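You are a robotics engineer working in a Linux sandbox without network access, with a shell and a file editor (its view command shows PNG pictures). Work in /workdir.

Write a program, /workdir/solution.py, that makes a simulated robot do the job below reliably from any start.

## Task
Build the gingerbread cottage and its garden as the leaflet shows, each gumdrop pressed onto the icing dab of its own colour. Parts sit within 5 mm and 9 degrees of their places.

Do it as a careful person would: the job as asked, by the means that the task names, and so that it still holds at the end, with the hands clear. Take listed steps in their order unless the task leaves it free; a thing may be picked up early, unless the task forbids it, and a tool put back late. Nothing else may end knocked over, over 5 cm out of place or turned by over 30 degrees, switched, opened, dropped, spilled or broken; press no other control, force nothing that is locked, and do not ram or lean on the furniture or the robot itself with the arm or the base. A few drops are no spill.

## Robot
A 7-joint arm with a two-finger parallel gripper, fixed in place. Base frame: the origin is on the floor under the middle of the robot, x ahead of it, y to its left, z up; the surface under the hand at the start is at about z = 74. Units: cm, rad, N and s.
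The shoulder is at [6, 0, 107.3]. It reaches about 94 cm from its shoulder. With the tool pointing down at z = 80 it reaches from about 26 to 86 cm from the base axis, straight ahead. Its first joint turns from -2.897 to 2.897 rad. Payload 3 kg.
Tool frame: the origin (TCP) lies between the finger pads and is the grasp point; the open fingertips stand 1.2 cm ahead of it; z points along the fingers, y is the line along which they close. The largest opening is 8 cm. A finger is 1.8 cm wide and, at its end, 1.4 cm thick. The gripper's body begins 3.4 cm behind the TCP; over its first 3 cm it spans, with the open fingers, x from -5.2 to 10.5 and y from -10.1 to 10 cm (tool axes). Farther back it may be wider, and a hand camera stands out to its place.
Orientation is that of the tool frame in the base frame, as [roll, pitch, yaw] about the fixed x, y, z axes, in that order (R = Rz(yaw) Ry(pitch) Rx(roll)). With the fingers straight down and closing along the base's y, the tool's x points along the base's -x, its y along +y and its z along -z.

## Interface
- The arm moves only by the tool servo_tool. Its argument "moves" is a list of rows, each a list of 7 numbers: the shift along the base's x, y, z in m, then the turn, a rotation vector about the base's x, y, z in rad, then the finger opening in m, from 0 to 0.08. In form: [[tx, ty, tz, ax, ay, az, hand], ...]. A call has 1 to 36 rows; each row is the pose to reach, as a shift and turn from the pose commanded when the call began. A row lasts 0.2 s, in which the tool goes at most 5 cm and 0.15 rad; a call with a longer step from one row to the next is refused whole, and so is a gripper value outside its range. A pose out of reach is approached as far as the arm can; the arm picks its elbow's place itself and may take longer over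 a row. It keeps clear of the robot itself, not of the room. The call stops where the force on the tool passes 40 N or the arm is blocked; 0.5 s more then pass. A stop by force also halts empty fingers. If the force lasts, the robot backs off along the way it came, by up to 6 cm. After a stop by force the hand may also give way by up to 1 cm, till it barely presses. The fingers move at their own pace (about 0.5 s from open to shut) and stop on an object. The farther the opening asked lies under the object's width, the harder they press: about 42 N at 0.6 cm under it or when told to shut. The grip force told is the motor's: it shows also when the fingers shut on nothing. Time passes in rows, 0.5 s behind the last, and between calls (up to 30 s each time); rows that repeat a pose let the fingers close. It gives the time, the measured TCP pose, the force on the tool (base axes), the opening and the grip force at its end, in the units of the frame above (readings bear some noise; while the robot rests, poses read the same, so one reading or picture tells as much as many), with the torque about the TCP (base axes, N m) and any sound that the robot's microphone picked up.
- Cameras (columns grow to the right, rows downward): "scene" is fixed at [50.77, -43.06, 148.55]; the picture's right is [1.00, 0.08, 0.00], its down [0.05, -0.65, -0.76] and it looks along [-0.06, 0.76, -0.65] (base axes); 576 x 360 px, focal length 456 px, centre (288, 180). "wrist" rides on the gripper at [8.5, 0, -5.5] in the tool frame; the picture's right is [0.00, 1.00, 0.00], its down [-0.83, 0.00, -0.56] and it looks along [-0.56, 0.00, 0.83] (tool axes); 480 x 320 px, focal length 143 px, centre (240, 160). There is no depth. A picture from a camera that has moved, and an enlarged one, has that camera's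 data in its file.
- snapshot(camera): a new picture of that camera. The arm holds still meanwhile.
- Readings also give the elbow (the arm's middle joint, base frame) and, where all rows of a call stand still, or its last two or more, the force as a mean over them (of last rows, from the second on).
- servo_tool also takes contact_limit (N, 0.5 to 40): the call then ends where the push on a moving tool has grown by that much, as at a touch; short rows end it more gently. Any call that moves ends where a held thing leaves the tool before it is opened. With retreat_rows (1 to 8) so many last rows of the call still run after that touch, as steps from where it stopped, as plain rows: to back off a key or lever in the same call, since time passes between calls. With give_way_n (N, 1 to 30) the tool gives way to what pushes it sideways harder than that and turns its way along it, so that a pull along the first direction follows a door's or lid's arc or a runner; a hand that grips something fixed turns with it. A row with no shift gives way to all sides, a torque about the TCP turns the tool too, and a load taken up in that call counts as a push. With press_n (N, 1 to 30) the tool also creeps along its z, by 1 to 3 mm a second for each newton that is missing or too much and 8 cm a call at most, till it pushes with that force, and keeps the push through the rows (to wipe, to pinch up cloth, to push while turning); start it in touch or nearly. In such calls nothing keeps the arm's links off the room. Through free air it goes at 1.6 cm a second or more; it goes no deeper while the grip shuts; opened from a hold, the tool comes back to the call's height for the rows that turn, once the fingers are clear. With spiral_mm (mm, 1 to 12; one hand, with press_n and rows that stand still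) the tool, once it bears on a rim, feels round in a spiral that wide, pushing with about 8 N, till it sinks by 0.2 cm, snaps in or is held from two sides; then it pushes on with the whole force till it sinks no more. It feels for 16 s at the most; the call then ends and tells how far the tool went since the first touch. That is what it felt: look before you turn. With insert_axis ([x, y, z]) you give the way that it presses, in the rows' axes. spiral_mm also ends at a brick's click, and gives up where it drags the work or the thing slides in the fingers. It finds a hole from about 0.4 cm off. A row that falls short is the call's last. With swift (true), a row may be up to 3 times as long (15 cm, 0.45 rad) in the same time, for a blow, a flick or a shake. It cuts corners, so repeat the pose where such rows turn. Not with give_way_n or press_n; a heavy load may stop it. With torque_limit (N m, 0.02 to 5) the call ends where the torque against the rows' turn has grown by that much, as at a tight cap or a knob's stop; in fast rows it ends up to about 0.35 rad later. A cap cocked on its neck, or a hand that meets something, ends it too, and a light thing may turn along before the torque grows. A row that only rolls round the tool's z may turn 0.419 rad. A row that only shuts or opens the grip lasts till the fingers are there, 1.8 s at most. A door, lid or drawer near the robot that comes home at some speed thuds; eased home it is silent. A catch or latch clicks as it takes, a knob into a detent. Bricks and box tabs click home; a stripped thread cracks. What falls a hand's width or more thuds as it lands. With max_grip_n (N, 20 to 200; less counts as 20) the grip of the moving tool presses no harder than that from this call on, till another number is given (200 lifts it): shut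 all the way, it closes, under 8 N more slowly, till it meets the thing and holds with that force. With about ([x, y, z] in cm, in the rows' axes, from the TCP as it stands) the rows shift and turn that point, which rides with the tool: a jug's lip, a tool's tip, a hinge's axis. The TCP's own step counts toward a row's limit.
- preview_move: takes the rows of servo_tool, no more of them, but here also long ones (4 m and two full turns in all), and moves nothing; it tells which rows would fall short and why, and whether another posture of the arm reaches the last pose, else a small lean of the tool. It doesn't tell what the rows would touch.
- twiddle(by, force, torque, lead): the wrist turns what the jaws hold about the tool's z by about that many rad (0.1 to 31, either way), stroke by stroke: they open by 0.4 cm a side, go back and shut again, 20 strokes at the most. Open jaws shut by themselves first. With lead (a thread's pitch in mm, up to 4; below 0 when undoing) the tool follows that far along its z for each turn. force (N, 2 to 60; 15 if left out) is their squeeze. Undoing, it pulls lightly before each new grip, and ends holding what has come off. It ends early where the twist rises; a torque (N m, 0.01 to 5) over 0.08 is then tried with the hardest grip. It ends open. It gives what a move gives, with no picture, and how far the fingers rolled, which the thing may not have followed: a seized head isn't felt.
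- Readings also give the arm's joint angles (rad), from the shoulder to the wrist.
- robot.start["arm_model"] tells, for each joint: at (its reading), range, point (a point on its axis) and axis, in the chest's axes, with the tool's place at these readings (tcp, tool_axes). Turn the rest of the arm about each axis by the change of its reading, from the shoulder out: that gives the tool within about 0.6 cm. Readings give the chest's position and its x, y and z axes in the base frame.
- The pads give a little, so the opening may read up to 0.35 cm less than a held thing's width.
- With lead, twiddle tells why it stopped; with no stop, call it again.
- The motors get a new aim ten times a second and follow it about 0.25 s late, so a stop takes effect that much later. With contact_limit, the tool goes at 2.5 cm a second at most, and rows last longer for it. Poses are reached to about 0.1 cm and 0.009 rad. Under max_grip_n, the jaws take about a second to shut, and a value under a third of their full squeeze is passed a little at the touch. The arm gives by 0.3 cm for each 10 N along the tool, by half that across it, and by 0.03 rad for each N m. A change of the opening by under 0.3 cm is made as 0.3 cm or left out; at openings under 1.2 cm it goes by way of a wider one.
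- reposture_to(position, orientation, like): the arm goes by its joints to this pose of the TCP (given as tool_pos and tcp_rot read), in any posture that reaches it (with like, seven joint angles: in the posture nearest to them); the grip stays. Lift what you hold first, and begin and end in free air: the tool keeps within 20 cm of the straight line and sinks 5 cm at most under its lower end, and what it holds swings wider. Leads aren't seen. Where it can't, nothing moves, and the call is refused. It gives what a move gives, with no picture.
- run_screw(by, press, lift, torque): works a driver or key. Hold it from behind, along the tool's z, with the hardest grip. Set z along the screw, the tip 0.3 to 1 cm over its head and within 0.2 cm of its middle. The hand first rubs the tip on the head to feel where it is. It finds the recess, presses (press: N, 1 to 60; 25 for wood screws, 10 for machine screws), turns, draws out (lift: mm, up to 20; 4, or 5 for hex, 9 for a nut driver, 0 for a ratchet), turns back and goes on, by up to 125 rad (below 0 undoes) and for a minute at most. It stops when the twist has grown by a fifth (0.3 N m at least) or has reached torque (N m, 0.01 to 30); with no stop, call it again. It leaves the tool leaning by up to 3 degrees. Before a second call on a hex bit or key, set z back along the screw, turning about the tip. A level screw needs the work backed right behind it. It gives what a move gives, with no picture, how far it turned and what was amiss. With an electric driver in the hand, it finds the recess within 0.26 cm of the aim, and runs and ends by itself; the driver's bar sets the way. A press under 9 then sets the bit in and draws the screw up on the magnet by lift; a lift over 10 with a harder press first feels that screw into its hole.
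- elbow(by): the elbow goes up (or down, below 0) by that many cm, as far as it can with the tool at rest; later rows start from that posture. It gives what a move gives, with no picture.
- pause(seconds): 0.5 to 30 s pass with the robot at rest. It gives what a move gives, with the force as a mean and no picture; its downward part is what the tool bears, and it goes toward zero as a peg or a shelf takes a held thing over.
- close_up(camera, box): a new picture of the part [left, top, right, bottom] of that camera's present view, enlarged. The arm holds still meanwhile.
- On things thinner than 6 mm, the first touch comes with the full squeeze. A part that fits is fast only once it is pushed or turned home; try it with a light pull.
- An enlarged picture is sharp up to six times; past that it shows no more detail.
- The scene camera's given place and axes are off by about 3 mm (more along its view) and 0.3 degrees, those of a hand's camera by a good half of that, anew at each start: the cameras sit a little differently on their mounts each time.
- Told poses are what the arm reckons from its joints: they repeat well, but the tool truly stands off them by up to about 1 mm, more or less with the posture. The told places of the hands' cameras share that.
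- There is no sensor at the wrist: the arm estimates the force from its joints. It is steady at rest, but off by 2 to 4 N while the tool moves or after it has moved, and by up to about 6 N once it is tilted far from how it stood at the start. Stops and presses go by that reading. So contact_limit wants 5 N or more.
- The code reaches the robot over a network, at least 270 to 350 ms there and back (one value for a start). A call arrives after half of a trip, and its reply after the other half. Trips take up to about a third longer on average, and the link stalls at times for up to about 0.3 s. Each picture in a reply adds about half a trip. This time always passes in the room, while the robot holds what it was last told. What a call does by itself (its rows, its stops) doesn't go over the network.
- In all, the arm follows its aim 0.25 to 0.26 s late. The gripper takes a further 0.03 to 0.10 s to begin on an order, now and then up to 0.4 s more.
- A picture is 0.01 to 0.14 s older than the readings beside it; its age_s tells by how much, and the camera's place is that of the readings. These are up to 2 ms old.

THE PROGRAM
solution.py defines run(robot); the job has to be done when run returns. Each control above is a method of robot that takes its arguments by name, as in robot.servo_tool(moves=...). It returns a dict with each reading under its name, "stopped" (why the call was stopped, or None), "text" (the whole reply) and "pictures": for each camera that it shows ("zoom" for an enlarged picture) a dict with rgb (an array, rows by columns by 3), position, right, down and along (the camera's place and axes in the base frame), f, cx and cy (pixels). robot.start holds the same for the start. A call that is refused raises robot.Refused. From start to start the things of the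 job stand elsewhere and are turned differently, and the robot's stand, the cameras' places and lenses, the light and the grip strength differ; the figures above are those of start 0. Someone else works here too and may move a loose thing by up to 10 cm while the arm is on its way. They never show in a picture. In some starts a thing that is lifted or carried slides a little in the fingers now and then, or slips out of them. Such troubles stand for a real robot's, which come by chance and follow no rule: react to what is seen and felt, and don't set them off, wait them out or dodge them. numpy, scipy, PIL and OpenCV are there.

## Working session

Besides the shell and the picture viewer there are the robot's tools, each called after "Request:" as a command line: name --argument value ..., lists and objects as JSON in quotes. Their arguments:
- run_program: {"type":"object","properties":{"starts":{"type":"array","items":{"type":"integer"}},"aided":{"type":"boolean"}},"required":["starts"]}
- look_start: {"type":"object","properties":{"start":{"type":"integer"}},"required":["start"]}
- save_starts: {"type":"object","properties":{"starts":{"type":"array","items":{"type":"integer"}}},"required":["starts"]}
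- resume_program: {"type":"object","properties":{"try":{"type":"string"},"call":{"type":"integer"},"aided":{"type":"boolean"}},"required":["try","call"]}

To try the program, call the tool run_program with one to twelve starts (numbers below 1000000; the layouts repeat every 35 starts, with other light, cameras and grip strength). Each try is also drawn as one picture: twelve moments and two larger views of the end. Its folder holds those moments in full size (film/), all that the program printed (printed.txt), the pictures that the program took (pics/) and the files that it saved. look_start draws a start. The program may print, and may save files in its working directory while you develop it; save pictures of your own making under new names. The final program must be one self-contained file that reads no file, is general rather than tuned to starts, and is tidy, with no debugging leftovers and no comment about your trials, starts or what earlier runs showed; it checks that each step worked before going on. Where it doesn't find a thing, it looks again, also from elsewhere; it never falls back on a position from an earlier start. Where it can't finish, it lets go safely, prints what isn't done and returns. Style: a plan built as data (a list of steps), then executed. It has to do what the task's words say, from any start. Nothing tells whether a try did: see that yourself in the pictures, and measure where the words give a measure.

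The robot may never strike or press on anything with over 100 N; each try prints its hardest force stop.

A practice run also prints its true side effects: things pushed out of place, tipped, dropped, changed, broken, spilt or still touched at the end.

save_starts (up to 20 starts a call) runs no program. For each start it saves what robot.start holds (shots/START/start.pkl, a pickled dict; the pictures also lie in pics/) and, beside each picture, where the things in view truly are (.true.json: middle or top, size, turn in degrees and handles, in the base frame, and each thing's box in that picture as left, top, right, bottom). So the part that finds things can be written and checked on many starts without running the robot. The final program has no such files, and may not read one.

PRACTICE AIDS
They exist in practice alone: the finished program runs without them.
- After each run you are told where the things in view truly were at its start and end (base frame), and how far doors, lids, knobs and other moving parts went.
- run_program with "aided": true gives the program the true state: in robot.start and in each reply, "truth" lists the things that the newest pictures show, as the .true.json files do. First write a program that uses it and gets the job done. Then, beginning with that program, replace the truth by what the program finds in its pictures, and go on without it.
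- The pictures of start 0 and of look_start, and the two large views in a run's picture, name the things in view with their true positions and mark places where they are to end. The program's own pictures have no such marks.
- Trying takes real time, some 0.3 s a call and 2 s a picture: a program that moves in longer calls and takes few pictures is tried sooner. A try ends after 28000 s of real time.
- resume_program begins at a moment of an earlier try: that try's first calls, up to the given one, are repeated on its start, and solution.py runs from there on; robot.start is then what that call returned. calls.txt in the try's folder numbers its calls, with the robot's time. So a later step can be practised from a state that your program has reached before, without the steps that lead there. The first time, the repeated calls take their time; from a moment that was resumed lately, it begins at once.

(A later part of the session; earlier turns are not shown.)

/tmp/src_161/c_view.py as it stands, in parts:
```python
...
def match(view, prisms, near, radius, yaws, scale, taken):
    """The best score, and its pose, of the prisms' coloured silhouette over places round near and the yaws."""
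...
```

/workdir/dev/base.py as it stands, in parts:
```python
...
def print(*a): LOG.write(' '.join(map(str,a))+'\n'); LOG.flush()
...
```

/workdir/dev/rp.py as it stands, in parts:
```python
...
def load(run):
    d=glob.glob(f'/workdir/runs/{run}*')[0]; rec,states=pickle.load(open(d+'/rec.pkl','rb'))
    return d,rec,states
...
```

```bash
cd /workdir && cat > dev/crashes.py <<'E'
import pickle,glob,sys,os
for f in sorted(glob.glob('runs/*/rec.pkl')):
    try: rec=pickle.load(open(f,'rb'))
    except Exception as e: continue
    if isinstance(rec,tuple): rec=rec[0]
    for i,(k,kw,r) in enumerate(rec):
        if 'crash' in r.get('text',''):
            p=rec[i-1][2]; mv=kw.get('moves',[[0]*7])
            nx=rec[i+1][2] if i+1<len(rec) else {}
            print(f.split('/')[1],i,len(mv),'ask',round(mv[-1][6]*100,2),'move',round(100*max(abs(v) for v in mv[-1][:3]),2),'before',p['finger_gap'],p['finger_force'],'after',r['finger_gap'],r['finger_force'],'dt',round(r['clock']-p['clock'],1),'next',nx.get('finger_gap'),nx.get('finger_force'))
            break
E
python3 dev/crashes.py
```

```text
030_start71 21 1 ask 0.0 move 0.0 before 2.97 0.1 after 0.55 24.3 dt 1.2 next 1.56 0.1
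030_start79 21 1 ask 0.0 move 0.0 before 3.0 0.1 after 0.59 37.2 dt 1.3 next 1.48 0.0Traceback (most recent call last):
  File "/workdir/dev/crashes.py", line 10, in <module>
    print(f.split('/')[1],i,len(mv),'ask',round(mv[-1][6]*100,2),'move',round(100*max(abs(v) for v in mv[-1][:3]),2),'before',p['finger_gap'],p['finger_force'],'after',r['finger_gap'],r['finger_force'],'dt',round(r['clock']-p['clock'],1),'next',nx.get('finger_gap'),nx.get('finger_force'))
                                                                                                                              ~^^^^^^^^^^^^^^
KeyError: 'finger_gap'
```

```bash
cd /workdir && sed -i "s/p\['finger_gap'\],p\['finger_force'\]/p.get('finger_gap'),p.get('finger_force')/; s/p\['clock'\]/p.get('clock',0)/; s/r\['finger_gap'\],r\['finger_force'\]/r.get('finger_gap'),r.get('finger_force')/; s/r\['clock'\]/r.get('clock',0)/" dev/crashes.py && python3 dev/crashes.py
```

```text
030_start71 21 1 ask 0.0 move 0.0 before 2.97 0.1 after 0.55 24.3 dt 1.2 next 1.56 0.1
030_start79 21 1 ask 0.0 move 0.0 before 3.0 0.1 after 0.59 37.2 dt 1.3 next 1.48 0.0
031_start106 242 12 ask 0.46 move 0.94 before None None after 0.84 16.7 dt 512.2 next None None
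036_start106 54 2 ask 0.46 move 0.02 before 0.61 4.4 after 0.78 21.5 dt 1.8 next 1.48 0.1
039_start111 73 1 ask 0.46 move 0.0 before 1.46 0.0 after 0.4 0.1 dt 1.6 next 0.4 0.0
039_start112 61 1 ask 0.46 move 0.0 before 1.44 0.0 after 0.38 0.1 dt 1.6 next 0.38 0.1
039_start113 41 1 ask 0.46 move 0.0 before 1.48 0.1 after 0.41 0.0 dt 1.7 next 1.51 0.1
040_start112 45 1 ask 0.46 move 0.0 before 1.47 0.1 after 0.38 0.0 dt 1.5 next 0.38 0.0
040_start113 45 1 ask 0.46 move 0.0 before 1.48 0.1 after 0.41 0.0 dt 1.7 next 0.41 0.0
041_start112 199 12 ask 0.46 move 1.1 before None None after 0.61 33.9 dt 375.8 next 1.31 0.0
042_start119 135 1 ask 0.46 move 0.0 before 1.5 0.0 after 0.4 0.0 dt 1.2 next 1.5 0.0
042_start121 361 13 ask 0.46 move 1.16 before None None after 0.6 26.5 dt 762.4 next 0.6 26.9
045_start123 107 1 ask 0.46 move 0.0 before 1.5 0.1 after 0.65 24.0 dt 1.5 next 0.65 24.1
045_start125 273 12 ask 0.46 move 1.72 before None None after 0.61 3.9 dt 560.5 next 1.48 0.1
047_start115 31 1 ask 0.46 move 0.0 before 1.79 0.0 after 0.62 23.2 dt 1.9 next 1.52 0.0
047_start119 7 1 ask 0.46 move 0.0 before 1.5 0.0 after 0.61 37.8 dt 1.5 next 1.51 0.0
049_start115 246 1 ask 0.46 move 0.0 before 1.2 0.1 after 0.74 38.1 dt 1.2 next 1.54 0.1
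049_start119 297 1 ask 0.46 move 0.0 before 1.5 0.2 after 0.61 38.4 dt 1.0 next 1.51 0.0
050_start140 149 14 ask 0.46 move 1.04 before None None after 0.62 39.9 dt 305.4 next 1.25 0.0
050_start159 298 1 ask 0.46 move 0.0 before 0.99 0.0 after 0.57 19.4 dt 2.0 next 0.57 18.9
051_start115 207 1 ask 0.46 move 0.0 before 0.99 0.1 after 0.76 37.7 dt 1.9 next 2.46 0.1
051_start119 144 1 ask 0.0 move 0.0 before 1.5 0.0 after 0.7 23.2 dt 1.9 next 2.42 0.1
051_start159 143 1 ask 0.0 move 0.0 before 1.5 0.0 after 0.73 31.0 dt 1.6 next 2.42 0.2
052_start119 229 1 ask 0.56 move 0.0 before 1.0 0.1 after 0.68 19.5 dt 2.2 next 2.38 0.2
052_start159 73 1 ask 0.56 move 0.0 before 0.99 0.1 after 0.68 20.1 dt 2.2 next 2.38 0.1
054_start115 37 1 ask 0.46 move 0.0 before 0.97 0.1 after 0.76 22.0 dt 2.0 next 2.35 0.0
054_start119 34 1 ask 0.46 move 0.0 before 0.97 0.0 after 0.79 23.0 dt 1.8 next 2.38 0.1
054_start159 34 1 ask 0.46 move 0.0 before 0.99 0.1 after 0.86 19.5 dt 1.9 next 2.44 0.1
055_start115 33 1 ask 0.35 move 0.0 before 0.99 0.0 after 0.51 22.7 dt 1.6 next 2.42 0.0
055_start119 30 1 ask 0.35 move 0.0 before 1.0 0.0 after 0.61 21.3 dt 1.7 next 2.42 0.0
056_start123 37 1 ask 0.42 move 0.0 before 1.0 0.0 after 0.72 22.2 dt 1.8 next 2.02 0.0
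056_start127 37 1 ask 0.42 move 0.0 before 0.99 0.1 after 0.87 32.6 dt 1.8 next 1.97 0.0
056_start162 170 3 ask 1.5 move 3.0 before 1.51 0.1 after 1.51 0.1 dt 1.6 next 1.1 0.1
057_start115 59 1 ask 0.48 move 0.0 before 1.08 0.0 after 0.48 41.1 dt 1.2 next 2.37 0.1
057_start119 56 1 ask 0.48 move 0.0 before 1.09 0.0 after 0.84 22.3 dt 1.9 next 2.44 0.1
057_start159 56 1 ask 0.48 move 0.0 before 1.1 0.1 after 0.51 29.9 dt 2.0 next 2.4 0.1
058_start115 135 1 ask 1.5 move 0.0 before 0.6 8.7 after 1.5 0.0 dt 1.3 next 1.5 0.0
068_start135 28 1 ask 0.46 move 0.0 before 1.01 0.0 after 0.41 0.0 dt 1.2 next 1.49 0.1
075_start129 115 4 ask 0.46 move 1.69 before None None after 0.66 18.5 dt 741.5 next 0.66 18.9
077_start146 111 1 ask 0.46 move 0.0 before 0.99 0.0 after 0.65 23.9 dt 1.1 next None None
078_start144 67 1 ask 0.3 move 0.0 before 0.59 0.1 after 1.18 45.0 dt 1.5 next 1.8 0.1
078_start146 67 1 ask 0.3 move 0.0 before 0.61 0.7 after 0.75 21.2 dt 1.9 next 1.77 0.0
079_start146 11 1 ask 0.0 move 0.0 before 0.61 0.1 after 0.78 19.8 dt 1.6 next 1.77 0.0
083_start150 91 1 ask 0.48 move 0.0 before 0.99 0.0 after 0.41 0.1 dt 1.8 next 1.51 0.1
083_start152 60 1 ask 0.48 move 0.0 before 0.99 0.2 after 0.39 0.2 dt 2.0 next 1.5 0.0
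083_start153 27 1 ask 0.48 move 0.0 before 1.01 0.1 after 0.39 0.1 dt 2.0 next 1.51 0.0
083_start155 27 1 ask 0.48 move 0.0 before 1.0 0.1 after 0.4 0.1 dt 1.8 next 1.5 0.1
083_start157 89 1 ask 0.48 move 0.0 before 0.99 0.0 after 0.4 0.1 dt 1.5 next 1.5 0.0
083_start158 129 1 ask 0.48 move 0.0 before 1.01 0.0 after 0.73 19.9 dt 2.2 next 1.33 0.1
093_start115 138 1 ask 0.46 move 0.0 before 1.5 0.1 after 0.81 17.5 dt 1.2 next 1.52 0.0
093_start119 206 1 ask 0.46 move 0.0 before 1.5 0.1 after 0.66 36.5 dt 1.0 next 1.45 0.1
093_start135 428 1 ask 0.46 move 0.0 before 1.01 0.0 after 0.41 0.1 dt 1.3 next 1.49 0.0
093_start146 57 1 ask 0.46 move 0.0 before 1.5 0.1 after 0.68 25.4 dt 1.1 next 1.46 0.1
097_start115 104 1 ask 0.46 move 0.0 before 1.5 0.1 after 0.81 18.5 dt 1.2 next 1.52 0.0
097_start146 267 1 ask 0.46 move 0.0 before 1.5 0.0 after 0.41 0.2 dt 1.6 next 1.5 0.1
100_start115 33 1 ask 0.46 move 0.0 before 1.5 0.1 after 0.6 23.0 dt 2.0 next 1.5 0.0
100_start135 59 1 ask 0.48 move 0.0 before 1.01 0.1 after 0.62 16.1 dt 1.9 next 1.51 0.1
100_start146 48 1 ask 0.48 move 0.0 before 0.99 0.1 after 0.68 24.5 dt 1.4 next 1.46 0.0
102_start115 51 1 ask 0.49 move 0.0 before 1.5 0.1 after 0.76 37.6 dt 1.2 next 1.45 0.0
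102_start146 347 1 ask 0.49 move 0.0 before 1.39 0.1 after 0.41 0.1 dt 1.6 next 1.5 0.1
103_start168 336 1 ask 0.46 move 0.0 before 0.99 0.0 after 0.69 38.2 dt 1.3 next 1.48 0.0
103_start173 311 1 ask 0.46 move 0.0 before 0.99 0.1 after 0.64 22.6 dt 1.3 next None None
104_start169 132 1 ask 0.46 move 0.0 before 0.98 0.0 after 0.66 24.1 dt 1.4 next 1.47 0.3
104_start173 276 1 ask 0.46 move 0.0 before 0.99 0.0 after 0.7 20.0 dt 1.2 next 1.51 0.1
104_start174 105 1 ask 0.46 move 0.0 before 0.99 0.1 after 0.83 22.4 dt 1.9 next 1.54 0.2
104_start176 85 1 ask 0.46 move 0.0 before 0.99 0.0 after 1.13 16.7 dt 2.0 next 1.54 0.0
105_start173 38 1 ask 0.46 move 0.0 before 1.25 0.1 after 0.43 0.1 dt 2.2 next 1.54 0.2
105_start174 48 1 ask 0.44 move 0.0 before 0.74 0.0 after 0.38 0.0 dt 1.8 next 1.5 0.2
105_start176 184 1 ask 0.46 move 0.0 before 0.96 0.1 after 0.41 0.0 dt 1.5 next 1.51 0.1
108_start174 323 1 ask 0.46 move 0.0 before 0.96 0.1 after 0.64 20.6 dt 1.8 next 1.54 0.0
108_start176 98 1 ask 0.46 move 0.0 before 1.04 0.0 after 0.64 24.3 dt 1.2 next 1.54 0.1
109_start176 358 2 ask 0.54 move 0.1 before 0.99 0.0 after 0.61 0.0 dt 1.7 next 1.51 0.1
110_start173 45 1 ask 0.4 move 0.1 before 0.93 0.0 after 0.41 0.1 dt 1.5 next 1.51 0.1
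110_start176 224 4 ask 1.5 move 0.09 before 0.55 6.1 after 1.54 0.0 dt 1.8 next 1.54 0.0
111_start169 68 7 ask 1.5 move 6.0 before 0.0 18.4 after 1.5 0.1 dt 2.5 next 1.5 0.2
111_start176 172 1 ask 0.43 move 0.0 before 0.99 0.0 after 0.41 0.0 dt 1.2 next 1.51 0.2
114_start179 192 1 ask 1.44 move 0.0 before 2.47 0.7 after 1.92 3.9 dt 1.2 next 2.47 0.1
114_start181 109 1 ask 0.43 move 0.0 before 0.99 0.0 after 0.77 32.4 dt 1.1 next 1.47 0.0
114_start182 29 1 ask 0.43 move 0.0 before 1.0 0.0 after 0.41 0.0 dt 1.2 next 1.51 0.1
114_start185 32 1 ask 0.43 move 0.0 before 0.99 0.0 after 0.42 0.1 dt 1.6 next 1.48 0.1
114_start187 117 1 ask 0.43 move 0.0 before 1.0 0.1 after 0.62 32.0 dt 1.4 next 1.52 0.0
119_start135 189 1 ask 0.43 move 0.0 before 1.01 0.0 after 0.67 25.1 dt 1.4 next 1.46 0.1
119_start146 199 1 ask 0.43 move 0.0 before 0.99 0.1 after 0.75 21.2 dt 1.1 next 1.46 0.1
119_start182 30 1 ask 0.43 move 0.0 before 1.0 0.2 after 0.41 0.1 dt 1.2 next 1.51 0.1
119_start185 33 1 ask 0.43 move 0.0 before 0.99 0.1 after 0.42 0.1 dt 1.7 next 1.48 0.0
120_start182 36 1 ask 0.45 move 0.0 before 0.81 0.0 after 0.41 0.0 dt 1.2 next 1.51 0.0
120_start185 42 1 ask 0.45 move 0.0 before 0.8 0.1 after 0.42 0.0 dt 1.5 next 1.48 0.1
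121_start182 87 1 ask 0.28 move 0.0 before 0.65 0.1 after 0.19 0.0 dt 1.6 next 1.51 0.0
121_start185 90 1 ask 0.28 move 0.0 before 0.61 0.3 after 0.19 0.0 dt 1.6 next 1.48 0.0
122_start182 30 1 ask 0.43 move 0.0 before 1.0 0.1 after 0.41 0.0 dt 1.8 next 1.51 0.1
122_start185 33 1 ask 0.51 move 0.0 before 0.99 0.0 after 0.61 0.1 dt 2.1 next 1.48 0.0
137_start163 110 2 ask 0.49 move 0.0 before 1.0 0.1 after 0.67 22.3 dt 1.7 next 1.48 0.0
137_start165 85 2 ask 0.49 move 0.0 before 0.99 0.0 after 0.41 0.0 dt 1.3 next 1.5 0.0
137_start190 305 2 ask 0.49 move 0.0 before 1.01 0.0 after 0.73 21.1 dt 1.6 next 1.54 0.1
146_start146 40 2 ask 0.49 move 0.0 before 0.78 0.0 after 0.41 0.0 dt 2.3 next 1.5 0.1
146_start163 33 2 ask 0.49 move 0.0 before 0.78 0.0 after 0.41 0.1 dt 2.6 next 1.52 0.0
146_start165 36 2 ask 0.49 move 0.0 before 0.78 0.1 after 0.41 0.1 dt 2.5 next 1.5 0.0
146_start176 55 2 ask 0.49 move 0.0 before 0.78 0.1 after 0.41 0.1 dt 2.3 next 1.51 0.0
146_start182 51 2 ask 0.49 move 0.0 before 0.81 0.0 after 0.41 0.1 dt 1.8 next 1.51 0.0
146_start185 106 2 ask 0.49 move 0.0 before 0.8 0.0 after 0.76 23.6 dt 2.0 next 1.44 0.1
146_start190 124 2 ask 0.49 move 0.0 before 0.8 0.0 after 0.77 19.8 dt 2.5 next 1.47 0.1
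146_start191 29 2 ask 0.49 move 0.0 before 0.8 0.0 after 0.42 0.0 dt 2.2 next 1.48 0.0
161_start182 312 1 ask 0.49 move 0.0 before 1.51 0.1 after 0.68 21.6 dt 1.5 next 1.46 0.0
162_start192 293 1 ask 0.49 move 0.0 before 1.49 0.1 after 0.59 40.4 dt 1.2 next 1.52 0.0
162_start201 111 1 ask 0.49 move 0.0 before 1.5 0.0 after 0.63 39.1 dt 1.5 next 1.53 0.1
```

```bash
cd /workdir && cat > solution.py <<'E'
def run(robot):
    def ask(o,n=1,**k):
        r=robot.servo_tool(moves=[[0,0,0,0,0,0,o/100]]*n,**k); return f"{o}:{r['finger_gap']}/{r['finger_force']}"
    for g in (20,22,24,26,29,200):
        print(g,ask(0,max_grip_n=g),ask(0,4),ask(1.5),ask(.49,max_grip_n=200),ask(1.5),ask(.49),ask(1.5))
E
grep -l max_grip runs/*/solution.py 2>/dev/null | head -30; ls runs/173_start192
```

```text
runs/006_start20/solution.py
runs/008_start20/solution.py
runs/012_start20/solution.py
runs/021_start1/solution.py
runs/021_start19/solution.py
runs/021_start27/solution.py
runs/021_start57/solution.py
runs/021_start64/solution.py
runs/051_start115/solution.py
runs/051_start119/solution.py
runs/051_start159/solution.py
runs/052_start119/solution.py
runs/052_start159/solution.py
runs/079_start146/solution.py
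runs/085_start146/solution.py
runs/086_start146/solution.py
runs/087_start146/solution.py
runs/088_start146/solution.py
runs/094_start146/solution.py
runs/095_start146/solution.py
runs/096_start119/solution.py
runs/112_start146/solution.py
runs/113_start146/solution.py
runs/120_start182/solution.py
runs/120_start185/solution.py
runs/121_start182/solution.py
runs/121_start185/solution.py
runs/122_start182/solution.py
runs/122_start185/solution.py
runs/123_start182/solution.py
calls.txt
film
film.png
printed.txt
solution.py
```

Request:
run_program --starts '[192]' --aided true

```text
start 192: the program ran to its end; ended at 57 s after 42 calls; force stops 0; side effects: none; picture: runs/174_start192/film.png
truly, at the start (base frame, cm): iced cake board middle [48.1, 44.4, 75.1], turned -43.0 degrees; gingerbread side wall middle [33.3, 65.2, 78.2], turned 21.0 degrees; doorway gable middle [30.6, 72.2, 79.7], turned 21.0 degrees; gingerbread roof panel middle [22.6, 52.9, 75.0], turned 57.0 degrees; gingerbread fence middle [66.3, 35.5, 76.9], turned 45.0 degrees; gingerbread side wall middle [34.7, 61.6, 78.2], turned 21.0 degrees; window gable middle [32.0, 68.7, 79.7], turned 21.0 degrees; gingerbread roof panel middle [9.2, 71.0, 75.0], turned -91.0 degrees; gingerbread fence middle [68.9, 33.0, 76.9], turned 45.0 degrees; forked tree half middle [76.5, 25.3, 78.8], turned 45.0 degrees; pointed tree half middle [74.0, 27.9, 79.1], turned 45.0 degrees; red gingerbread door middle [71.4, 30.4, 77.3], turned 45.0 degrees; wafer roll middle [75.9, 9.5, 74.7], turned -79.0 degrees; red gumdrop middle [43.4, 24.7, 75.0], turned -80.0 degrees; yellow gumdrop middle [68.8, 47.1, 75.0], turned -6.0 degrees; green gumdrop middle [56.7, 9.2, 75.0], turned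 -125.0 degrees
truly, at the end (base frame, cm): iced cake board middle [48.1, 44.4, 75.1], turned -43.0 degrees; gingerbread side wall middle [33.3, 65.2, 78.2], turned 21.0 degrees; doorway gable middle [30.6, 72.2, 79.7], turned 21.0 degrees; gingerbread roof panel middle [22.6, 52.9, 75.0], turned 57.0 degrees; gingerbread fence middle [66.3, 35.5, 76.9], turned 45.0 degrees; gingerbread side wall middle [34.7, 61.6, 78.2], turned 21.0 degrees; window gable middle [32.0, 68.7, 79.7], turned 21.0 degrees; gingerbread roof panel middle [9.2, 71.0, 75.0], turned -91.0 degrees; gingerbread fence middle [68.9, 33.0, 76.9], turned 45.0 degrees; forked tree half middle [76.5, 25.3, 78.8], turned 45.0 degrees; pointed tree half middle [74.0, 27.9, 79.1], turned 45.0 degrees; red gingerbread door middle [71.4, 30.4, 77.3], turned 45.0 degrees; wafer roll middle [75.9, 9.5, 74.7], turned -79.0 degrees; red gumdrop middle [43.4, 24.7, 75.0], turned -80.0 degrees; yellow gumdrop middle [68.8, 47.1, 75.0], turned -6.0 degrees; green gumdrop middle [56.7, 9.2, 75.0], turned -125.0 degrees
20 0:0.0/0.1 0:0.0/0.2 1.5:1.49/0.1 0.49:0.4/0.0 1.5:1.49/0.1 0.49:0.4/0.0 1.5:1.49/0.1
22 0:0.0/24.0 0:0.0/24.3 1.5:1.49/0.1 0.49:0.4/0.0 1.5:1.49/0.0 0.49:0.4/0.1 1.5:1.49/0.0
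24 0:0.0/9.0 0:0.0/9.0 1.5:1.49/0.0 0.49:0.4/0.1 1.5:1.49/0.1 0.49:0.4/0.1 1.5:1.49/0.1
26 0:0.0/9.1 0:0.0/8.6 1.5:1.49/0.1 0.49:0.4/0.0 1.5:1.49/0.1 0.49:0.4/0.0 1.5:1.49/0.0
29 0:0.0/0.0 0:0.0/0.2 1.5:1.52/0.0 0.49:0.43/0.0 1.5:1.52/0.0 0.49:0.43/0.0 1.5:1.52/0.0
200 0:0.0/29.7 0:0.0/30.1 1.5:1.49/0.1 0.49:0.4/0.1 1.5:1.49/0.0 0.49:0.4/0.1 1.5:1.49/0.1
```

```bash
cd /workdir; for r in 085_start146 086_start146 087_start146 088_start146 094_start146 095_start146 096_start119 112_start146 113_start146 123_start182; do echo "== $r"; head -c 700 runs/$r/printed.txt; echo; done; ls runs | awk -F_ '{print $1}' | uniq | tail -55 | tr '\n' ' '
```

```text
== 085_start146
V 0 pause:0.99/0.1/3.9 0.46:0.65/24.3/1.5X 
== 086_start146
V 1 0.46:0.65/24.6/1.1X 
== 087_start146
V 2 0.47:0.65/23.8/1.1X 
== 088_start146
V 3 1.5:1.5/0.1/1.1 1.0:0.99/0.1/1.3 0.46:0.65/24.3/1.3X 
== 094_start146
 (8,) 0.46 {} 7.96>0.44/1.5 7.99>0.44/1.5 7.96>0.51/1.5
 (8,) 0.46 {'max_grip_n': 20} 7.96>0.41/3.3 7.96>0.37/3.5 7.96>0.37/4.0
 (8,) 0.46 {'mv': True} 7.99>0.44/1.3 7.96>0.37/1.5 7.96>0.37/1.6
 (8,) 0.46 {'mv': True, 'max_grip_n': 20} 7.99>3.30/1.5 7.96>5.58/1.1 7.99>3.37/1.6
 (8,) 0 {'mv': True} 7.99>0.00/1.6 7.99>0.00/1.6 7.99>0.00/1.6
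 (8,) 0 {'mv': True, 'max_grip_n': 20} 7.99>5.61/1.1 7.99>3.23/1.6 7.96>3.30/1.6
 (1.6, 1.0) 0.46 {'max_grip_n': 20} 0.99>0.41/1.2 0.99>0.41/1.1 0.99>0.41/1.0 0.99>0.41/1.3 0.99>0.41/1.4
 (1.6, 1.0) 0.485 {'mv': True} 0.99>0.37/1.6 0.99>0.41/1.6 0.99>0.37/1.6 0.99>0.41/1.5 0.99>0.41/1.6
 (1.6, 0.8) 0.46 {'mv': True} 0.82>0.41/1.5 0.82>0.51/1.6 0.82>0.41/1.5
== 095_start146
bench 0.65/24/1.1X
(1.5, 1.0) 0.48/0/1.5X 
== 096_start119
1.11 0.46 20 0.66/1.0 0.55/1.8 0.51/1.2 0.63/1.0
1.22 0.46 20 0.70/1.7 0.61/1.6 0.61/1.7 0.70/2.2
1.27 0.46 20 0.79/1.0 0.57/1.7 0.48/1.9 0.53/1.7
1.44 0.46 20 0.43/1.2 0.48/1.5 0.70/1.8 0.73/1.2
1.51 0.46 20 0.49/1.3 0.40/1.2 0.42/1.6 0.43/1.2
1.60 0.46 20 0.68/1.2 0.49/1.2 0.61/1.3 0.49/1.8
1.69 0.46 20 0.79/1.2 0.78/1.3 0.75/1.2 0.40/1.4
1.81 0.46 20 0.81/1.2 0.82/1.2 0.40/2.0 0.82/1.3
2.06 0.46 20 0.46/1.4 0.42/2.9 0.45/1.4 0.49/1.4
2.16 0.46 20 0.82/1.5 0.43/2.9 0.46/1.6 0.70/1.5
3.99 0.46 True 20 1.12/1.5 2.53/1.0 1.17/1.5 2.49/1.1
4.15 0.46 True 20 2.68/1.0 1.30/1.5 1.48/1.5 1.65/1.5
4.39 0.46 True 20 2.73/1.0 1.40/1.6 2.90/1.0 1.43/1.5
4.60 0.46 True 20 1.60/1.6 1.63/1.5 3.10/1.1 2.9
== 112_start146
1.5:1.5/0.1/1.1 0.8:0.82/0.1/1.3 .43:0.61/7.7/1.7 | 1.5:1.5/0.1/1.3 0.8:0.82/0.1/1.2 .43:0.75/20.7/1.6X | 
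== 113_start146
1.5:1.5/0.1/1.1 1.0:0.99/0.1/1.3 .4320.0:0.65/24.3/1.3X | 
== 123_start182

120 121 122 123 124 125 126 127 128 129 130 131 132 133 134 135 136 137 138 139 140 141 142 143 144 145 146 147 148 149 150 151 152 153 154 155 156 157 158 159 160 161 162 163 164 165 166 167 168 169 170 171 172 173 174 
```

```bash
cd /workdir && for n in $(seq 124 171); do for d in runs/${n}_*; do [ -s $d/printed.txt ] && { echo "== $d: $(head -c 330 $d/printed.txt | tr '\n' '~')"; }; break; done; done | cut -c1-380
```

```text
== runs/132_start179: (2.5,) 2.47 0.1 [-0.3, 0.1, 1.4] [21.85, 69.31, 76.15] 417.4 ~(2.1,) 2.06 0.0 [0.6, -1.3, 0.4] [21.86, 69.3, 76.2] 419.0 ~(2.5,) 2.47 0.1 [0.6, -1.3, 0.3] [21.86, 69.3, 76.2] 420.5 ~(1.9,) 1.87 0.1 [0.6, -1.3, 0.3] [21.86, 69.3, 76.2] 421.8 ~(1.9, 1.9, 1.9) 1.87 0.1 [0.6, -1.3, 0.4] [21.86, 69.3, 76.2] 423.2 ~(2.5,) 2.47 0.1 [0.
== runs/133_start179: (1.44, 1.53) 1.92 3.7 [-2.0, 0.3, 4.7] [21.72, 69.82, 77.22] 417.1 CRASH~(1.53, 1.53, 1.53) 1.58 0.2 [-2.1, 1.2, 10.1] [21.76, 69.82, 77.17] 418.7 ~
== runs/134_start179: (2.5,) 2.47 0.6 [-0.3, 0.1, 1.3] [21.85, 69.31, 76.15] 416.9 ~(1.44, 1.53) 1.66 7.5 [0.4, -0.3, 0.3] [21.86, 69.28, 76.18] 418.6 ~(1.53, 1.53, 1.53) 1.66 7.9 [0.5, -0.3, 0.2] [21.86, 69.28, 76.18] 420.1 ~
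== runs/135_start179: (2.05,) 2.35 2.1 [-2.0, 0.1, 5.5] [21.72, 69.82, 77.19] 417.1 CRASH~(1.44, 1.53) 1.46 0.0 [-3.1, 0.6, 10.9] [21.76, 69.77, 77.14] 418.5 ~(1.53, 1.53, 1.53) 1.46 0.0 [-3.0, 0.6, 10.9] [21.76, 69.77, 77.14] 420.0 ~
== runs/136_start179: 2.1 76.73:0.1/0.3(g2.06) 76.63:0.1/0.3(g2.06) 76.54:0.0/0.5(g2.06) 76.45:0.1/0.7(g2.06) 76.36:0.2/0.6(g2.06) 76.25:0.0/-0.1(g2.06) 76.15:0.0/-0.7(g2.06) 76.13:0.0/1.5(g2.06) 76.13:0.0/4.4(g2.04)~2.5 76.73:0.0/0.1 76.61:0.0/0.3 76.51:0.0/0.2 76.42:0.0/0.2 76.32:0.1/0.2 76.23:0.0/0.2 76.15:0.0/0.2 76.13:0.1/2.5~2.8 76.73:0.0/-0.1(
== runs/138_start163: 1.5:1.52/0.1/1.3 1.0:1.0/0.0/1.0 .42,.49:0.67/22.0/1.6X 1.5:1.48/0.1/1.3 1.0:0.96/0.0/1.1 .42,.49:0.52/0.0/1.4 1.5:1.52/0.0/1.2 1.0:1.04/0.1/1.0 .42,.49:0.44/0.1/1.2 1.5:1.55/0.0/1.1 1.0:1.04/0.0/1.2 .42,.49:0.48/0.1/1.4 ~
== runs/139_start165: 1.5:1.5/0.1/1.1 1.0:0.99/0.1/1.0 .42,.49:0.41/0.1/1.2X 1.5:1.5/0.0/1.0 1.0:0.99/0.1/1.0 .42,.49:0.41/0.0/1.2 1.5:1.5/0.0/1.2 1.0:0.99/0.1/1.2 .42,.49:0.41/0.0/1.4 1.5:1.5/0.1/1.2 1.0:0.99/0.1/1.2 .42,.49:0.41/0.1/1.4 ~
== runs/140_start190: 1.5:1.5/0.1/1.2 1.0:1.01/0.0/1.2 .42,.49:0.59/4.6/1.4 1.5:1.5/0.1/1.2 1.0:1.01/0.1/1.2 .42,.49:0.59/5.2/1.2 1.5:1.5/0.0/1.4 1.0:1.01/0.0/1.0 .42,.49:0.73/22.1/1.2X 1.5:1.5/0.0/1.2 1.0:1.01/0.1/1.2 .42,.49:0.66/22.1/1.5 ~
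== runs/141_start165: (1.0,)-1.0:0.99/0.1 (0.42, 0.49):0.41/0.0X (1.5,):1.5/0.1 (1.0,):0.99/0.0 (0.42, 0.49):0.41/0.1 (1.5,):1.5/0.0 (1.0,):0.99/0.0 (0.42, 0.49):0.41/0.1 (1.5,):1.5/0.0 (1.0,):0.99/0.0 (1.0,)1.0:0.99/0.1 (0.42, 0.49):0.41/0.1 (1.5,):1.5/0.1 (1.0,):0.99/0.2 (0.42, 0.49):0.41/0.0 (1.5,):1.5/0.1 (1.0,):0.99/0.0 (0.42, 0.49):0.41/0.0 (1.
== runs/142_start163: (1.0,)-1.0:1.0/0.2 (0.42, 0.49):0.59/4.6 (1.5,):1.52/0.1 (1.0,):1.0/0.1 (0.42, 0.49):0.59/5.1 (1.5,):1.52/0.0 (1.0,):1.0/0.1 (0.42, 0.49):0.59/5.1 (1.5,):1.52/0.0 (1.0,):1.0/0.0 (1.0,)1.0:1.0/0.0 (0.42, 0.49):0.67/21.7X (1.5,):1.48/0.0 (1.0,):0.96/0.1 (0.42, 0.49):0.52/0.1 (1.5,):1.52/0.1 (1.0,):1.0/0.1 (0.42, 0.49):0.44/0.0 (1.
== runs/143_start165: 1.5>.8>.42,.49 0.8>5.0/1.8 0.8>5.1/2.0 0.8>5.8/1.4 0.8>5.5/1.8 0.8>5.7/1.5 0.8>5.3/1.8 0.8>5.7/1.8 0.8>5.2/1.4 ~H1.5>1.0>.47 0.99>0.1/1.2  X .47 0.41~
== runs/144_start163: 1.5>.8>.42,.49 0.81>4.7/1.8 0.81>5.2/1.7 0.81>3.9/1.4 0.81>5.0/1.9 0.81>4.6/1.7 0.81>5.2/1.8 0.81>4.8/1.8 0.81>4.7/1.9 ~H1.5>1.0>.47 1.0>23.1/1.4  X .47 0.59~
== runs/147_start182: (0.43,) {} 0.41 0.0 1.0 CRASH stopped in row 1: the held thing left the tool; the commanded pose is now the measured one~
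== runs/148_start182: (0,) {'max_grip_n': 20} 0.0 8.1 1.0 CRASH stopped in row 1: the held thing left the tool; the commanded pose is now the measured one~
== runs/150_start163: (0.49,) {} 0.59 4.5 1.0  None~(0.15,) {} 0.59 4.9 5.8  None~(0.15, 0.15, 0.15) {} 0.59 4.7 1.4  None~(0,) {} 0.59 4.9 5.8  None~(0, 0, 0) {} 0.59 4.7 1.5  None~
== runs/151_start163: (0,) 0 {} 0.59 4.5 5.8  None~clock: 181.1~tool_pos: [34.36, 71.01, 87.29]~tcp_rot: [3.142, 0.003, -2.751]~contact_force: [0.8, 0.2, -1.4]~mean force: [0.66, 0.31, -1.3]~ft_torque: [-0.04, -0.09, -0.05]~finger_gap: 0.59~finger_force: 4.5~joint angles: [1.086, 0.93, 0.164, 1.164, -0.154, 1.058, 0.867]~elbow: [18.92, 27.3, 119.69]~
== runs/152_start165: H1.5>1.0>.43,.6 0.99>0.0/1.9  X .43,.6 0.6~
== runs/153_start165: y.12:1.5>1.0>.42,.49*2 0.99>0.6/4.9/1.4 0.99>0.6/4.9/1.4 ~y.2:1.5>1.0>.42,.49*2 0.99>0.6/5.7/1.2 0.99>0.6/5.7/1.4 ~y.06:1.5>1.0>.42,.49*2 0.99>0.6/5.3/1.5 0.99>0.41/0.0/1.4  X~
== runs/156_start165: T.52*5 13:1.06>0.6/2.0/1.5 13:1.06>0.6/1.8/1.3 9:1.06>0.6/2.8/1.4 2:1.06>0.6/2.4/1.2 8:1.06>0.6/1.9/1.3 ~T.48*8 6:1.05>0.41/0.0/1.2  X~
== runs/157_start163: T.52*5 2:1.07>0.59/2.0/1.4 2:1.07>0.59/2.9/1.2 6:1.07>0.59/1.7/1.4 2:1.07>0.59/1.7/1.5 2:1.07>0.59/2.0/1.3 ~T.48*8 1:1.04>0.59/3.0/1.4 4:1.04>0.59/3.0/1.2 8:1.04>0.59/2.3/1.5 2:1.04>0.59/3.1/1.5 4:1.04>0.59/3.6/1.4 3:1.04>0.59/2.4/1.4 1:1.04>0.59/2.4/1.2 3:1.04>0.59/3.1/1.6 ~T.44*8 2:1.04>0.59/3.8/1.5 1:1.0>0.59/24.2/2.0  X~
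== runs/158_start165: H1.5>1.1>.49 1.11>5.1/1.3 1.11>5.5/1.3 1.11>5.3/1.3 1.11>5.1/1.2 1.11>5.3/1.2 1.11>4.9/1.2 1.11>4.4/1.0 1.11>5.2/1.1 ~H1.5>1.2>.49 1.2>5.0/1.0 1.2>5.5/1.3 1.2>4.7/1.0 1.2>5.1/1.0 1.2>5.2/1.1 1.2>5.1/1.2 1.2>5.9/1.2 1.2>0.0/1.5  X 1.2 1.13~
== runs/159_start163: H1.5>1.1>.49 1.11>4.8/1.2 1.11>4.9/1.2 1.11>5.0/1.2 1.11>4.0/1.2 1.11>4.7/1.1 1.11>5.1/1.2 1.11>5.0/1.2 1.11>4.8/1.2 ~H1.5>1.2>.49 1.18>4.6/1.2 1.18>4.6/1.4 1.18>5.0/1.3 1.18>5.3/1.2 1.18>5.5/1.2 1.18>4.7/1.2 1.18>4.4/1.1 1.18>5.1/1.3 ~H1.5>.49 >4.3/1.2 >4.7/1.2 >4.4/1.3 >4.6/1.0 >4.6/1.2 >4.9/1.2 >5.4/1.2 >4.9/1.2 ~H1.3>.49 >4.
== runs/160_start165: [26.06, 73.54, 85.76] [3.128, 0.012, -2.327] 1.44 0.0 [-3.8, -7.9, 32.1] []~[('doorway gable', [23.3, 76.1, 79.7], 47.0, 0), ('window gable', [25.7, 73.8, 79.7], 47.0, 7)]~clock: 332.2~tool_pos: [26.0, 73.32, 83.84]~tcp_rot: [3.141, -0.002, -2.326]~contact_force: [-1.0, -0.1, -0.1]~mean force: [-1.49, -1.26, 6.94]~ft_torque: [0.
== runs/162_start192: Stopped because something broke. Not done: fence, red gumdrop, yellow gumdrop, green gumdrop, purple gumdrop.~
== runs/163_start192: [(1.0, 34), (1.1, 12), (1.2, 189), (1.3, 52), (1.4, 9), (1.6, 4)]~[(1.0, 42), (1.1, 9), (1.2, 179), (1.3, 63), (1.4, 3), (1.5, 2), (1.6, 2)]~[(34, (0.43, 0.0, 1.3), (1.52, 0.0, 1.0)), (66, (0.43, 0.0, 1.3), (1.52, 0.0, 1.0)), (99, (0.43, 0.0, 1.2), (1.52, 0.1, 1.2)), (132, (0.43, 0.1, 1.2), (1.52, 0.2, 1.3)), (166, (0.43, 0.0, 1
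== runs/164_start192: 0.47 {(1.49, 0.4, False, False): 12}~0.48 {(1.49, 0.4, False, False): 12}~0.49 {(1.49, 0.4, False, False): 60}~0.495 {(1.49, 0.4, False, False): 16}~0.5 {(1.49, 0.4, False, False): 12}~0.505 {(1.49, 0.59, False, False): 8}~0.51 {(1.49, 0.59, False, False): 8}~0.52 {(1.49, 0.59, False, False): 6}~
== runs/165_start192: o.49:0.59/40.5/1.6 CRASH~
== runs/166_start192: o.69:0.59/0.1/1.2 | y.1(0.09) o.69:0.59/0.0/1.2 | y-.1(-0.14) o.69:0.59/0.0/1.2 | y.2(0.18) o.69:0.59/0.0/1.0 | y-.2(-0.23) o.69:0.59/0.1/1.3 | y0(0.04) o.49:0.59/7.0/1.2 | y.1(0.13) o.49:0.59/8.3/1.0 | y-.1(-0.08) o.49:0.59/9.1/1.0 | y.2(0.23) o.49:0.59/8.3/1.3 | y-.2(-0.18) o.49:0.59/8.0/1.2 | y.3(0.31) o.49:0.59/8.1/1.2 | y-.
== runs/167_start192: o.49:0.59/40.9/1.4 CRASH~
== runs/168_start192: | y-.08(-0.09) o.49:0.46/38.4/1.8 CRASH~
== runs/169_start192: o.49:0.4/0.1/1.3 o.5:0.4/0.0/1.2 o.505:0.59/0.1/1.2 o0:0.0/32.5/1.2 o.49:0.59/41.4/1.5 CRASH~
== runs/170_start192: | x.3(0.04) | w.02(0.02) o.49:0.59/8.8/1.0 ~
== runs/171_start192: o.69:0.59/0.1/1.2 o.49:0.49/40.5/1.4 CRASH~
```

```bash
cd /workdir && cat dev/x_all.py; cat > dev/forces.py <<'E'
import glob,re,sys,collections
for n in sys.argv[1:]:
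  for d in sorted(glob.glob(f'runs/{n}_*')):
    out=[];name=''
    for l in open(d+'/log.txt'):
        w=l.split()
        if '=== STEP' in l: name=w[3][:4]
        if len(w)>3 and w[1]=='gripped' and float(w[2])<0.9: out.append(f'{w[2]}/{w[3]}')
    print(d[5:],' '.join(out))
E
python3 dev/forces.py 162
```

```text
def _run(robot):
    b=Builder(robot); arm=b.arm; b.survey(); out=open('stat.txt','w'); seen=[]; used=[]
    for step in PLAN:
        thing=next(t for t in b.things if t.name==step.part and t not in used); used.append(thing)
        if not thing.on_edge: continue
        line=thing.name[:6].ljust(7); arm.heard=''
        try:
            if thing.carrier not in seen: b.locate(thing.carrier); seen.append(thing.carrier)
            choice=b.choose(thing,step,[])
            if choice is None: continue
            G,turn,_=choice; thing.T=thing.T@turn
            for n in range(REPS):
                b.size_up(thing,G); b.close_on(thing,G); line+=f' {arm.gap}/{arm.grip_force}'; b.let_go()
        except Trouble as e:
            line+=f" {'X' if 'crash' in arm.heard else '?'} {e}"; b.held=None; arm.jaws(1.5); arm.move(shift(z=4)@arm.aim,step=1.2)
        out.write(line+'\n'); out.flush()
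162_start192 0.59/8.3 0.59/8.6 0.59/8.5 0.59/8.7 0.56/6.7 0.59/8.8 0.59/7.9 0.59/8.3 0.59/40.4
162_start193 0.6/8.4 0.6/8.3 0.6/9.4 0.6/8.8 0.57/7.2 0.6/8.7 0.6/8.5 0.6/8.0 0.6/8.6
162_start194 0.61/5.5 0.61/5.2 0.61/5.3 0.61/5.0 0.58/5.2 0.58/5.4 0.58/5.7 0.61/5.3 0.61/5.6
162_start195 0.61/8.2
162_start196 0.6/4.9 0.6/5.1 0.6/4.9 0.6/4.3 0.58/3.8 0.58/4.1 0.6/4.9 0.6/4.3 0.6/4.8 0.6/5.1
162_start197 0.6/6.2 0.6/5.9 0.6/5.9 0.6/6.5 0.58/5.2 0.6/5.7 0.58/6.3 0.6/6.2 0.6/5.8
162_start198 0.6/4.4 0.6/4.1 0.6/4.4 0.6/4.4 0.56/4.4 0.6/4.3 0.6/4.5 0.6/4.4 0.6/4.5
162_start199 0.59/4.2 0.59/4.0 0.59/3.9 0.59/3.7 0.55/3.7 0.59/4.6 0.59/4.1 0.59/4.3 0.59/4.1 0.59/3.9 0.59/4.3
162_start200 0.59/4.9 0.59/4.9 0.59/3.9 0.59/4.9 0.58/4.3 0.59/4.1 0.59/4.0 0.59/4.9 0.59/4.2
162_start201 0.6/7.6 0.6/8.5 0.6/8.3 0.63/39.1
162_start202 0.59/5.3 0.59/5.0 0.59/5.9 0.59/5.3 0.57/4.7 0.59/5.4 0.59/5.1 0.59/5.3 0.59/5.8
162_start203 0.61/5.7 0.61/5.1 0.61/5.6 0.61/5.6 0.57/5.0 0.61/5.2 0.61/5.5 0.61/5.7 0.61/5.5
```

```bash
cd /workdir && cat > dev/brk.py <<'E'
import glob,re,sys,collections
n=collections.Counter(); x=collections.defaultdict(list)
for d in sorted(glob.glob('runs/*/log.txt')):
    run=int(d.split('/')[1][:3])
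    if run<42: continue
    name=None;ch='';crash=False;dead=False
    for l in open(d):
        w=l.split()
        if len(w)<2: continue
        if w[1]=='choose':
            m=re.match(r'\d+ choose ([a-z ]+) ([\d.]+) (.*)',l); name,ch=m.group(1),m.group(3)
        if 'crash' in l and w[1]=='SOUND': crash=w[0]
        if w[1]=='gripped' and name and name.split()[-1] not in('roof','wafer','gumdrop'):
            n[name]+=1
            if crash and 0<=int(w[0])-int(crash)<=1: x[name].append(f"{d.split('/')[1]}@{crash} {ch}")
for k in n:
    print(k,n[k],len(x[k]))
    for s in x[k]: print('    ',s)
E
python3 dev/brk.py
```

```text
wall 244 6
     068_start135@28 [0.169 -0.0 6.598] -0.565 0.825
     083_start152@60 [0.169 -0.0 6.598] -0.565 0.825
     083_start153@27 [0.169 -0.0 6.598] -0.565 0.825
     083_start155@27 [0.169 -0.0 6.598] -0.565 0.825
     114_start182@29 [0.169 -0.0 6.598] -0.565 0.825
     114_start185@32 [0.169 -0.0 6.598] -0.565 0.825
window gable 118 4
     042_start119@135 [-0.045 0.0 8.997] 0.149 0.989
     083_start150@91 [0.0 -0.0 9.0] -0.0 1.0
     083_start157@89 [0.0 -0.0 9.0] -0.0 1.0
     137_start165@85 [0.0 -0.0 9.0] -0.0 1.0
doorway gable 110 6
     045_start123@107 [-0.045 0.0 8.997] 0.149 0.989
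     077_start146@111 [0.0 -0.0 9.0] -0.0 1.0
     114_start181@109 [0.0 -0.0 9.0] -0.0 1.0
     114_start187@117 [0.0 -0.0 9.0] -0.0 1.0
     137_start163@110 [0.0 -0.0 9.0] -0.0 1.0
     162_start201@111 [0.0 -0.0 9.0] -0.0 1.0
door 128 1
     083_start158@129 [0.6 0.0 5.55] -0.0 -1.0
forked tree 125 2
     110_start176@275 [0.089 -0.0 7.487] -0.296 0.955
     161_start182@312 [0.089 -0.0 7.487] -0.296 0.955
pointed tree 122 0
fence 205 5
     050_start159@298 [-0.919 0.0 3.548] 0.565 0.825
     103_start168@336 [0.88 -0.0 3.27] -0.435 0.9
     103_start173@311 [0.88 -0.0 3.27] -0.435 0.9
     137_start190@305 [-0.919 0.0 3.248] 0.565 0.825
     162_start192@293 [-2.289 0.0 3.287] 0.296 0.955
```

```bash
cd /workdir && cat > dev/brk2.py <<'E'
import glob,re,sys,collections
n=collections.Counter(); x=collections.Counter()
for d in sorted(glob.glob('runs/*/log.txt')):
    run=int(d.split('/')[1][:3])
    if run<42: continue
    name=None;ch='';crash=False
    for l in open(d):
        w=l.split()
        if len(w)<2: continue
        if w[1]=='choose':
            m=re.match(r'\d+ choose ([a-z ]+) ([\d.]+) \[(.*)\] (\S+) (\S+)',l)
            if m: name=m.group(1); p=[float(v) for v in m.group(3).split()]; ch=(round(abs(p[0]),1),round(p[2],1),round(abs(float(m.group(4))),2))
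        if 'crash' in l and w[1]=='SOUND': crash=w[0]
        if w[1]=='gripped' and name and name.split()[-1] not in('roof','wafer','gumdrop'):
            key=(name if 'gable' not in name else 'gable',ch); n[key]+=1
            if crash and 0<=int(w[0])-int(crash)<=1: x[key]+=1
last=None
for k in sorted(n):
    if k[0]!=last: print('\n'+k[0],end=': '); last=k[0]
    if n[k]>=4 or x[k]: print(k[1],f'{x[k]}/{n[k]}',end='; ')
E
python3 dev/brk2.py
```

```text
door: (0.0, 5.0, 0.0) 0/11; (0.6, 5.5, 0.0) 1/4; (0.6, 5.5, 0.15) 0/21; (0.7, 5.0, 0.43) 0/12; (0.7, 5.5, 0.3) 0/29; (0.8, 4.9, 0.68) 0/21; (0.8, 5.2, 0.56) 0/15; (0.8, 5.5, 0.56) 0/12; 
fence: (0.0, 3.3, 0.0) 0/25; (0.8, 3.3, 0.15) 0/5; (0.8, 3.6, 0.3) 0/6; (0.8, 3.9, 0.3) 0/19; (0.9, 3.2, 0.56) 1/3; (0.9, 3.3, 0.43) 2/31; (0.9, 3.5, 0.56) 1/1; (0.9, 3.9, 0.43) 0/18; (1.6, 3.3, 0.3) 0/8; (1.6, 3.3, 0.43) 0/28; (1.6, 3.9, 0.3) 0/7; (1.6, 4.2, 0.3) 0/8; (1.7, 3.2, 0.56) 0/15; (2.3, 3.3, 0.3) 1/5; 
forked tree: (0.0, 7.5, 0.0) 0/16; (0.0, 7.9, 0.0) 0/17; (0.1, 7.5, 0.3) 2/86; 
gable: (0.0, 9.0, 0.0) 8/206; (0.0, 9.0, 0.15) 2/18; (0.1, 9.0, 0.3) 0/4; 
pointed tree: (0.0, 8.5, 0.0) 0/112; (0.0, 8.5, 0.15) 0/7; 
wall: (0.0, 7.0, 0.0) 0/32; (0.2, 6.6, 0.56) 6/210; 
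```

```bash
cd /workdir && cat runs/156_start165/solution.py; cat runs/157_start163/printed.txt; cat runs/163_start192/solution.py; cat runs/163_start192/printed.txt | cut -c1-900; cat runs/166_start192/printed.txt; cat runs/159_start163/printed.txt runs/158_start165/printed.txt
```

```text
import numpy as np
from scipy.spatial.transform import Rotation as R
def run(robot):
    t=[robot.start['clock']]; M=R.from_euler('xyz',robot.start['tcp_rot']).as_matrix(); cur=[np.zeros(3),np.zeros(3)]
    def call(rows):
        r=robot.servo_tool(moves=[[*((np.array(p,float)-cur[0])/100).tolist(),*(w-cur[1]).tolist(),o/100] for p,w,o in rows])
        cur[:]=np.array(rows[-1][0],float),rows[-1][1]; r['dt']=r['clock']-t[0]; t[0]=r['clock']; return r
    jaws=lambda o: call([(*cur,o)])['finger_gap']
    U=np.array([0,0,1.])
    for item in 'T.52*5 T.48*8 T.44*8 T.4*6'.split():
        offs,n=item.split('*'); out=item+' '
        o=dict(x=0,y=0,d=0,w=0,r=0,T=.4,P=1.0); o.update({s[0]:float(s[1:]) for s in offs.split(',') if s})
        p=M@[o['x'],o['y'],o['d']]; w=M@[o['r'],0,o['w']]; T=o['T']; f=(T-.4)/2; op=1.5+f
        for k in range(int(n)):
            a,b=cur; call([(a,b,1.5),(a,b,1.5),(a+1.7*U,b,1.5),(p+4*U,w,1.5)])
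            if f==0: jaws(0); jaws(op); tries=0
            else:
                for tries in range(1,40):
                    jaws(7.); e=[jaws(op)-op]
                    if abs(e[0])>.03: continue
                    e+=[jaws(x+f)-x-f for x in (1.1,2.0)]
                    if abs(np.mean(e))<.01: break
                jaws(op)
            call([(p+z*U,w,op) for z in (2.5,1.5,1,.5,0,0)])
            g=jaws(o['P']+f); r=call([(p,w,T+.01),(p,w,(T+.6)/2+.01*(f>0)-.01*(f==0))])
            out+=f"{tries}:{g}>{r['finger_gap']}/{r['finger_force']}/{r['dt']:.1f} "
            if 'crash' in r['text']: print(out,'X'); return
        print(out)
T.52*5 2:1.07>0.59/2.0/1.4 2:1.07>0.59/2.9/1.2 6:1.07>0.59/1.7/1.4 2:1.07>0.59/1.7/1.5 2:1.07>0.59/2.0/1.3 
T.48*8 1:1.04>0.59/3.0/1.4 4:1.04>0.59/3.0/1.2 8:1.04>0.59/2.3/1.5 2:1.04>0.59/3.1/1.5 4:1.04>0.59/3.6/1.4 3:1.04>0.59/2.4/1.4 1:1.04>0.59/2.4/1.2 3:1.04>0.59/3.1/1.6 
T.44*8 2:1.04>0.59/3.8/1.5 1:1.0>0.59/24.2/2.0  X
import numpy as np, collections
def run(robot):
    t=[robot.start['clock']]
    def jaws(o):
        r=robot.servo_tool(moves=[[0,0,0,0,0,0,o/100]]); dt=round(r['clock']-t[0],1); t[0]=r['clock']; return r['finger_gap'],r['finger_force'],dt
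    jaws(0); jaws(1.5); H=collections.Counter(); H2=collections.Counter(); odd=[]
    for k in range(300):
        a=jaws(.43); b=jaws(1.5); H[a[2]]+=1; H2[b[2]]+=1
        if abs(a[0]-.4)>.025 or a[1]>1 or abs(b[0]-1.5)>.025 or b[1]>1 or a[2]>1.6 or b[2]>1.6:
            odd.append((k,a,b)); jaws(0); jaws(1.5)
    print(sorted(H.items())); print(sorted(H2.items())); print(odd[:25],len(odd))
[(1.0, 34), (1.1, 12), (1.2, 189), (1.3, 52), (1.4, 9), (1.6, 4)]
[(1.0, 42), (1.1, 9), (1.2, 179), (1.3, 63), (1.4, 3), (1.5, 2), (1.6, 2)]
[(34, (0.43, 0.0, 1.3), (1.52, 0.0, 1.0)), (66, (0.43, 0.0, 1.3), (1.52, 0.0, 1.0)), (99, (0.43, 0.0, 1.2), (1.52, 0.1, 1.2)), (132, (0.43, 0.1, 1.2), (1.52, 0.2, 1.3)), (166, (0.43, 0.0, 1.0), (1.52, 0.0, 1.0)), (198, (0.43, 0.0, 1.2), (1.52, 0.0, 1.1)), (231, (0.43, 0.1, 1.3), (1.52, 0.1, 1.0)), (264, (0.43, 0.1, 1.2), (1.52, 0.1, 1.2)), (298, (0.43, 0.1, 1.2), (1.52, 0.1, 1.2))] 9
o.69:0.59/0.1/1.2 | y.1(0.09) o.69:0.59/0.0/1.2 | y-.1(-0.14) o.69:0.59/0.0/1.2 | y.2(0.18) o.69:0.59/0.0/1.0 | y-.2(-0.23) o.69:0.59/0.1/1.3 | y0(0.04) o.49:0.59/7.0/1.2 | y.1(0.13) o.49:0.59/8.3/1.0 | y-.1(-0.08) o.49:0.59/9.1/1.0 | y.2(0.23) o.49:0.59/8.3/1.3 | y-.2(-0.18) o.49:0.59/8.0/1.2 | y.3(0.31) o.49:0.59/8.1/1.2 | y-.3(-0.28) o.49:0.59/8.4/1.3 | y.4(0.45) o.49:0.59/8.6/1.2 | y-.4(-0.44) o.49:0.59/8.8/1.2 
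H1.5>1.1>.49 1.11>4.8/1.2 1.11>4.9/1.2 1.11>5.0/1.2 1.11>4.0/1.2 1.11>4.7/1.1 1.11>5.1/1.2 1.11>5.0/1.2 1.11>4.8/1.2 
H1.5>1.2>.49 1.18>4.6/1.2 1.18>4.6/1.4 1.18>5.0/1.3 1.18>5.3/1.2 1.18>5.5/1.2 1.18>4.7/1.2 1.18>4.4/1.1 1.18>5.1/1.3 
H1.5>.49 >4.3/1.2 >4.7/1.2 >4.4/1.3 >4.6/1.0 >4.6/1.2 >4.9/1.2 >5.4/1.2 >4.9/1.2 
H1.3>.49 >4.4/1.2 >5.0/1.1 >4.6/1.2 >5.1/1.2 >5.3/1.2 >5.0/1.1 >4.9/1.3 >4.8/1.2 
H1.5>1.1>.49 1.11>5.1/1.3 1.11>5.5/1.3 1.11>5.3/1.3 1.11>5.1/1.2 1.11>5.3/1.2 1.11>4.9/1.2 1.11>4.4/1.0 1.11>5.2/1.1 
H1.5>1.2>.49 1.2>5.0/1.0 1.2>5.5/1.3 1.2>4.7/1.0 1.2>5.1/1.0 1.2>5.2/1.1 1.2>5.1/1.2 1.2>5.9/1.2 1.2>0.0/1.5  X 1.2 1.13
```

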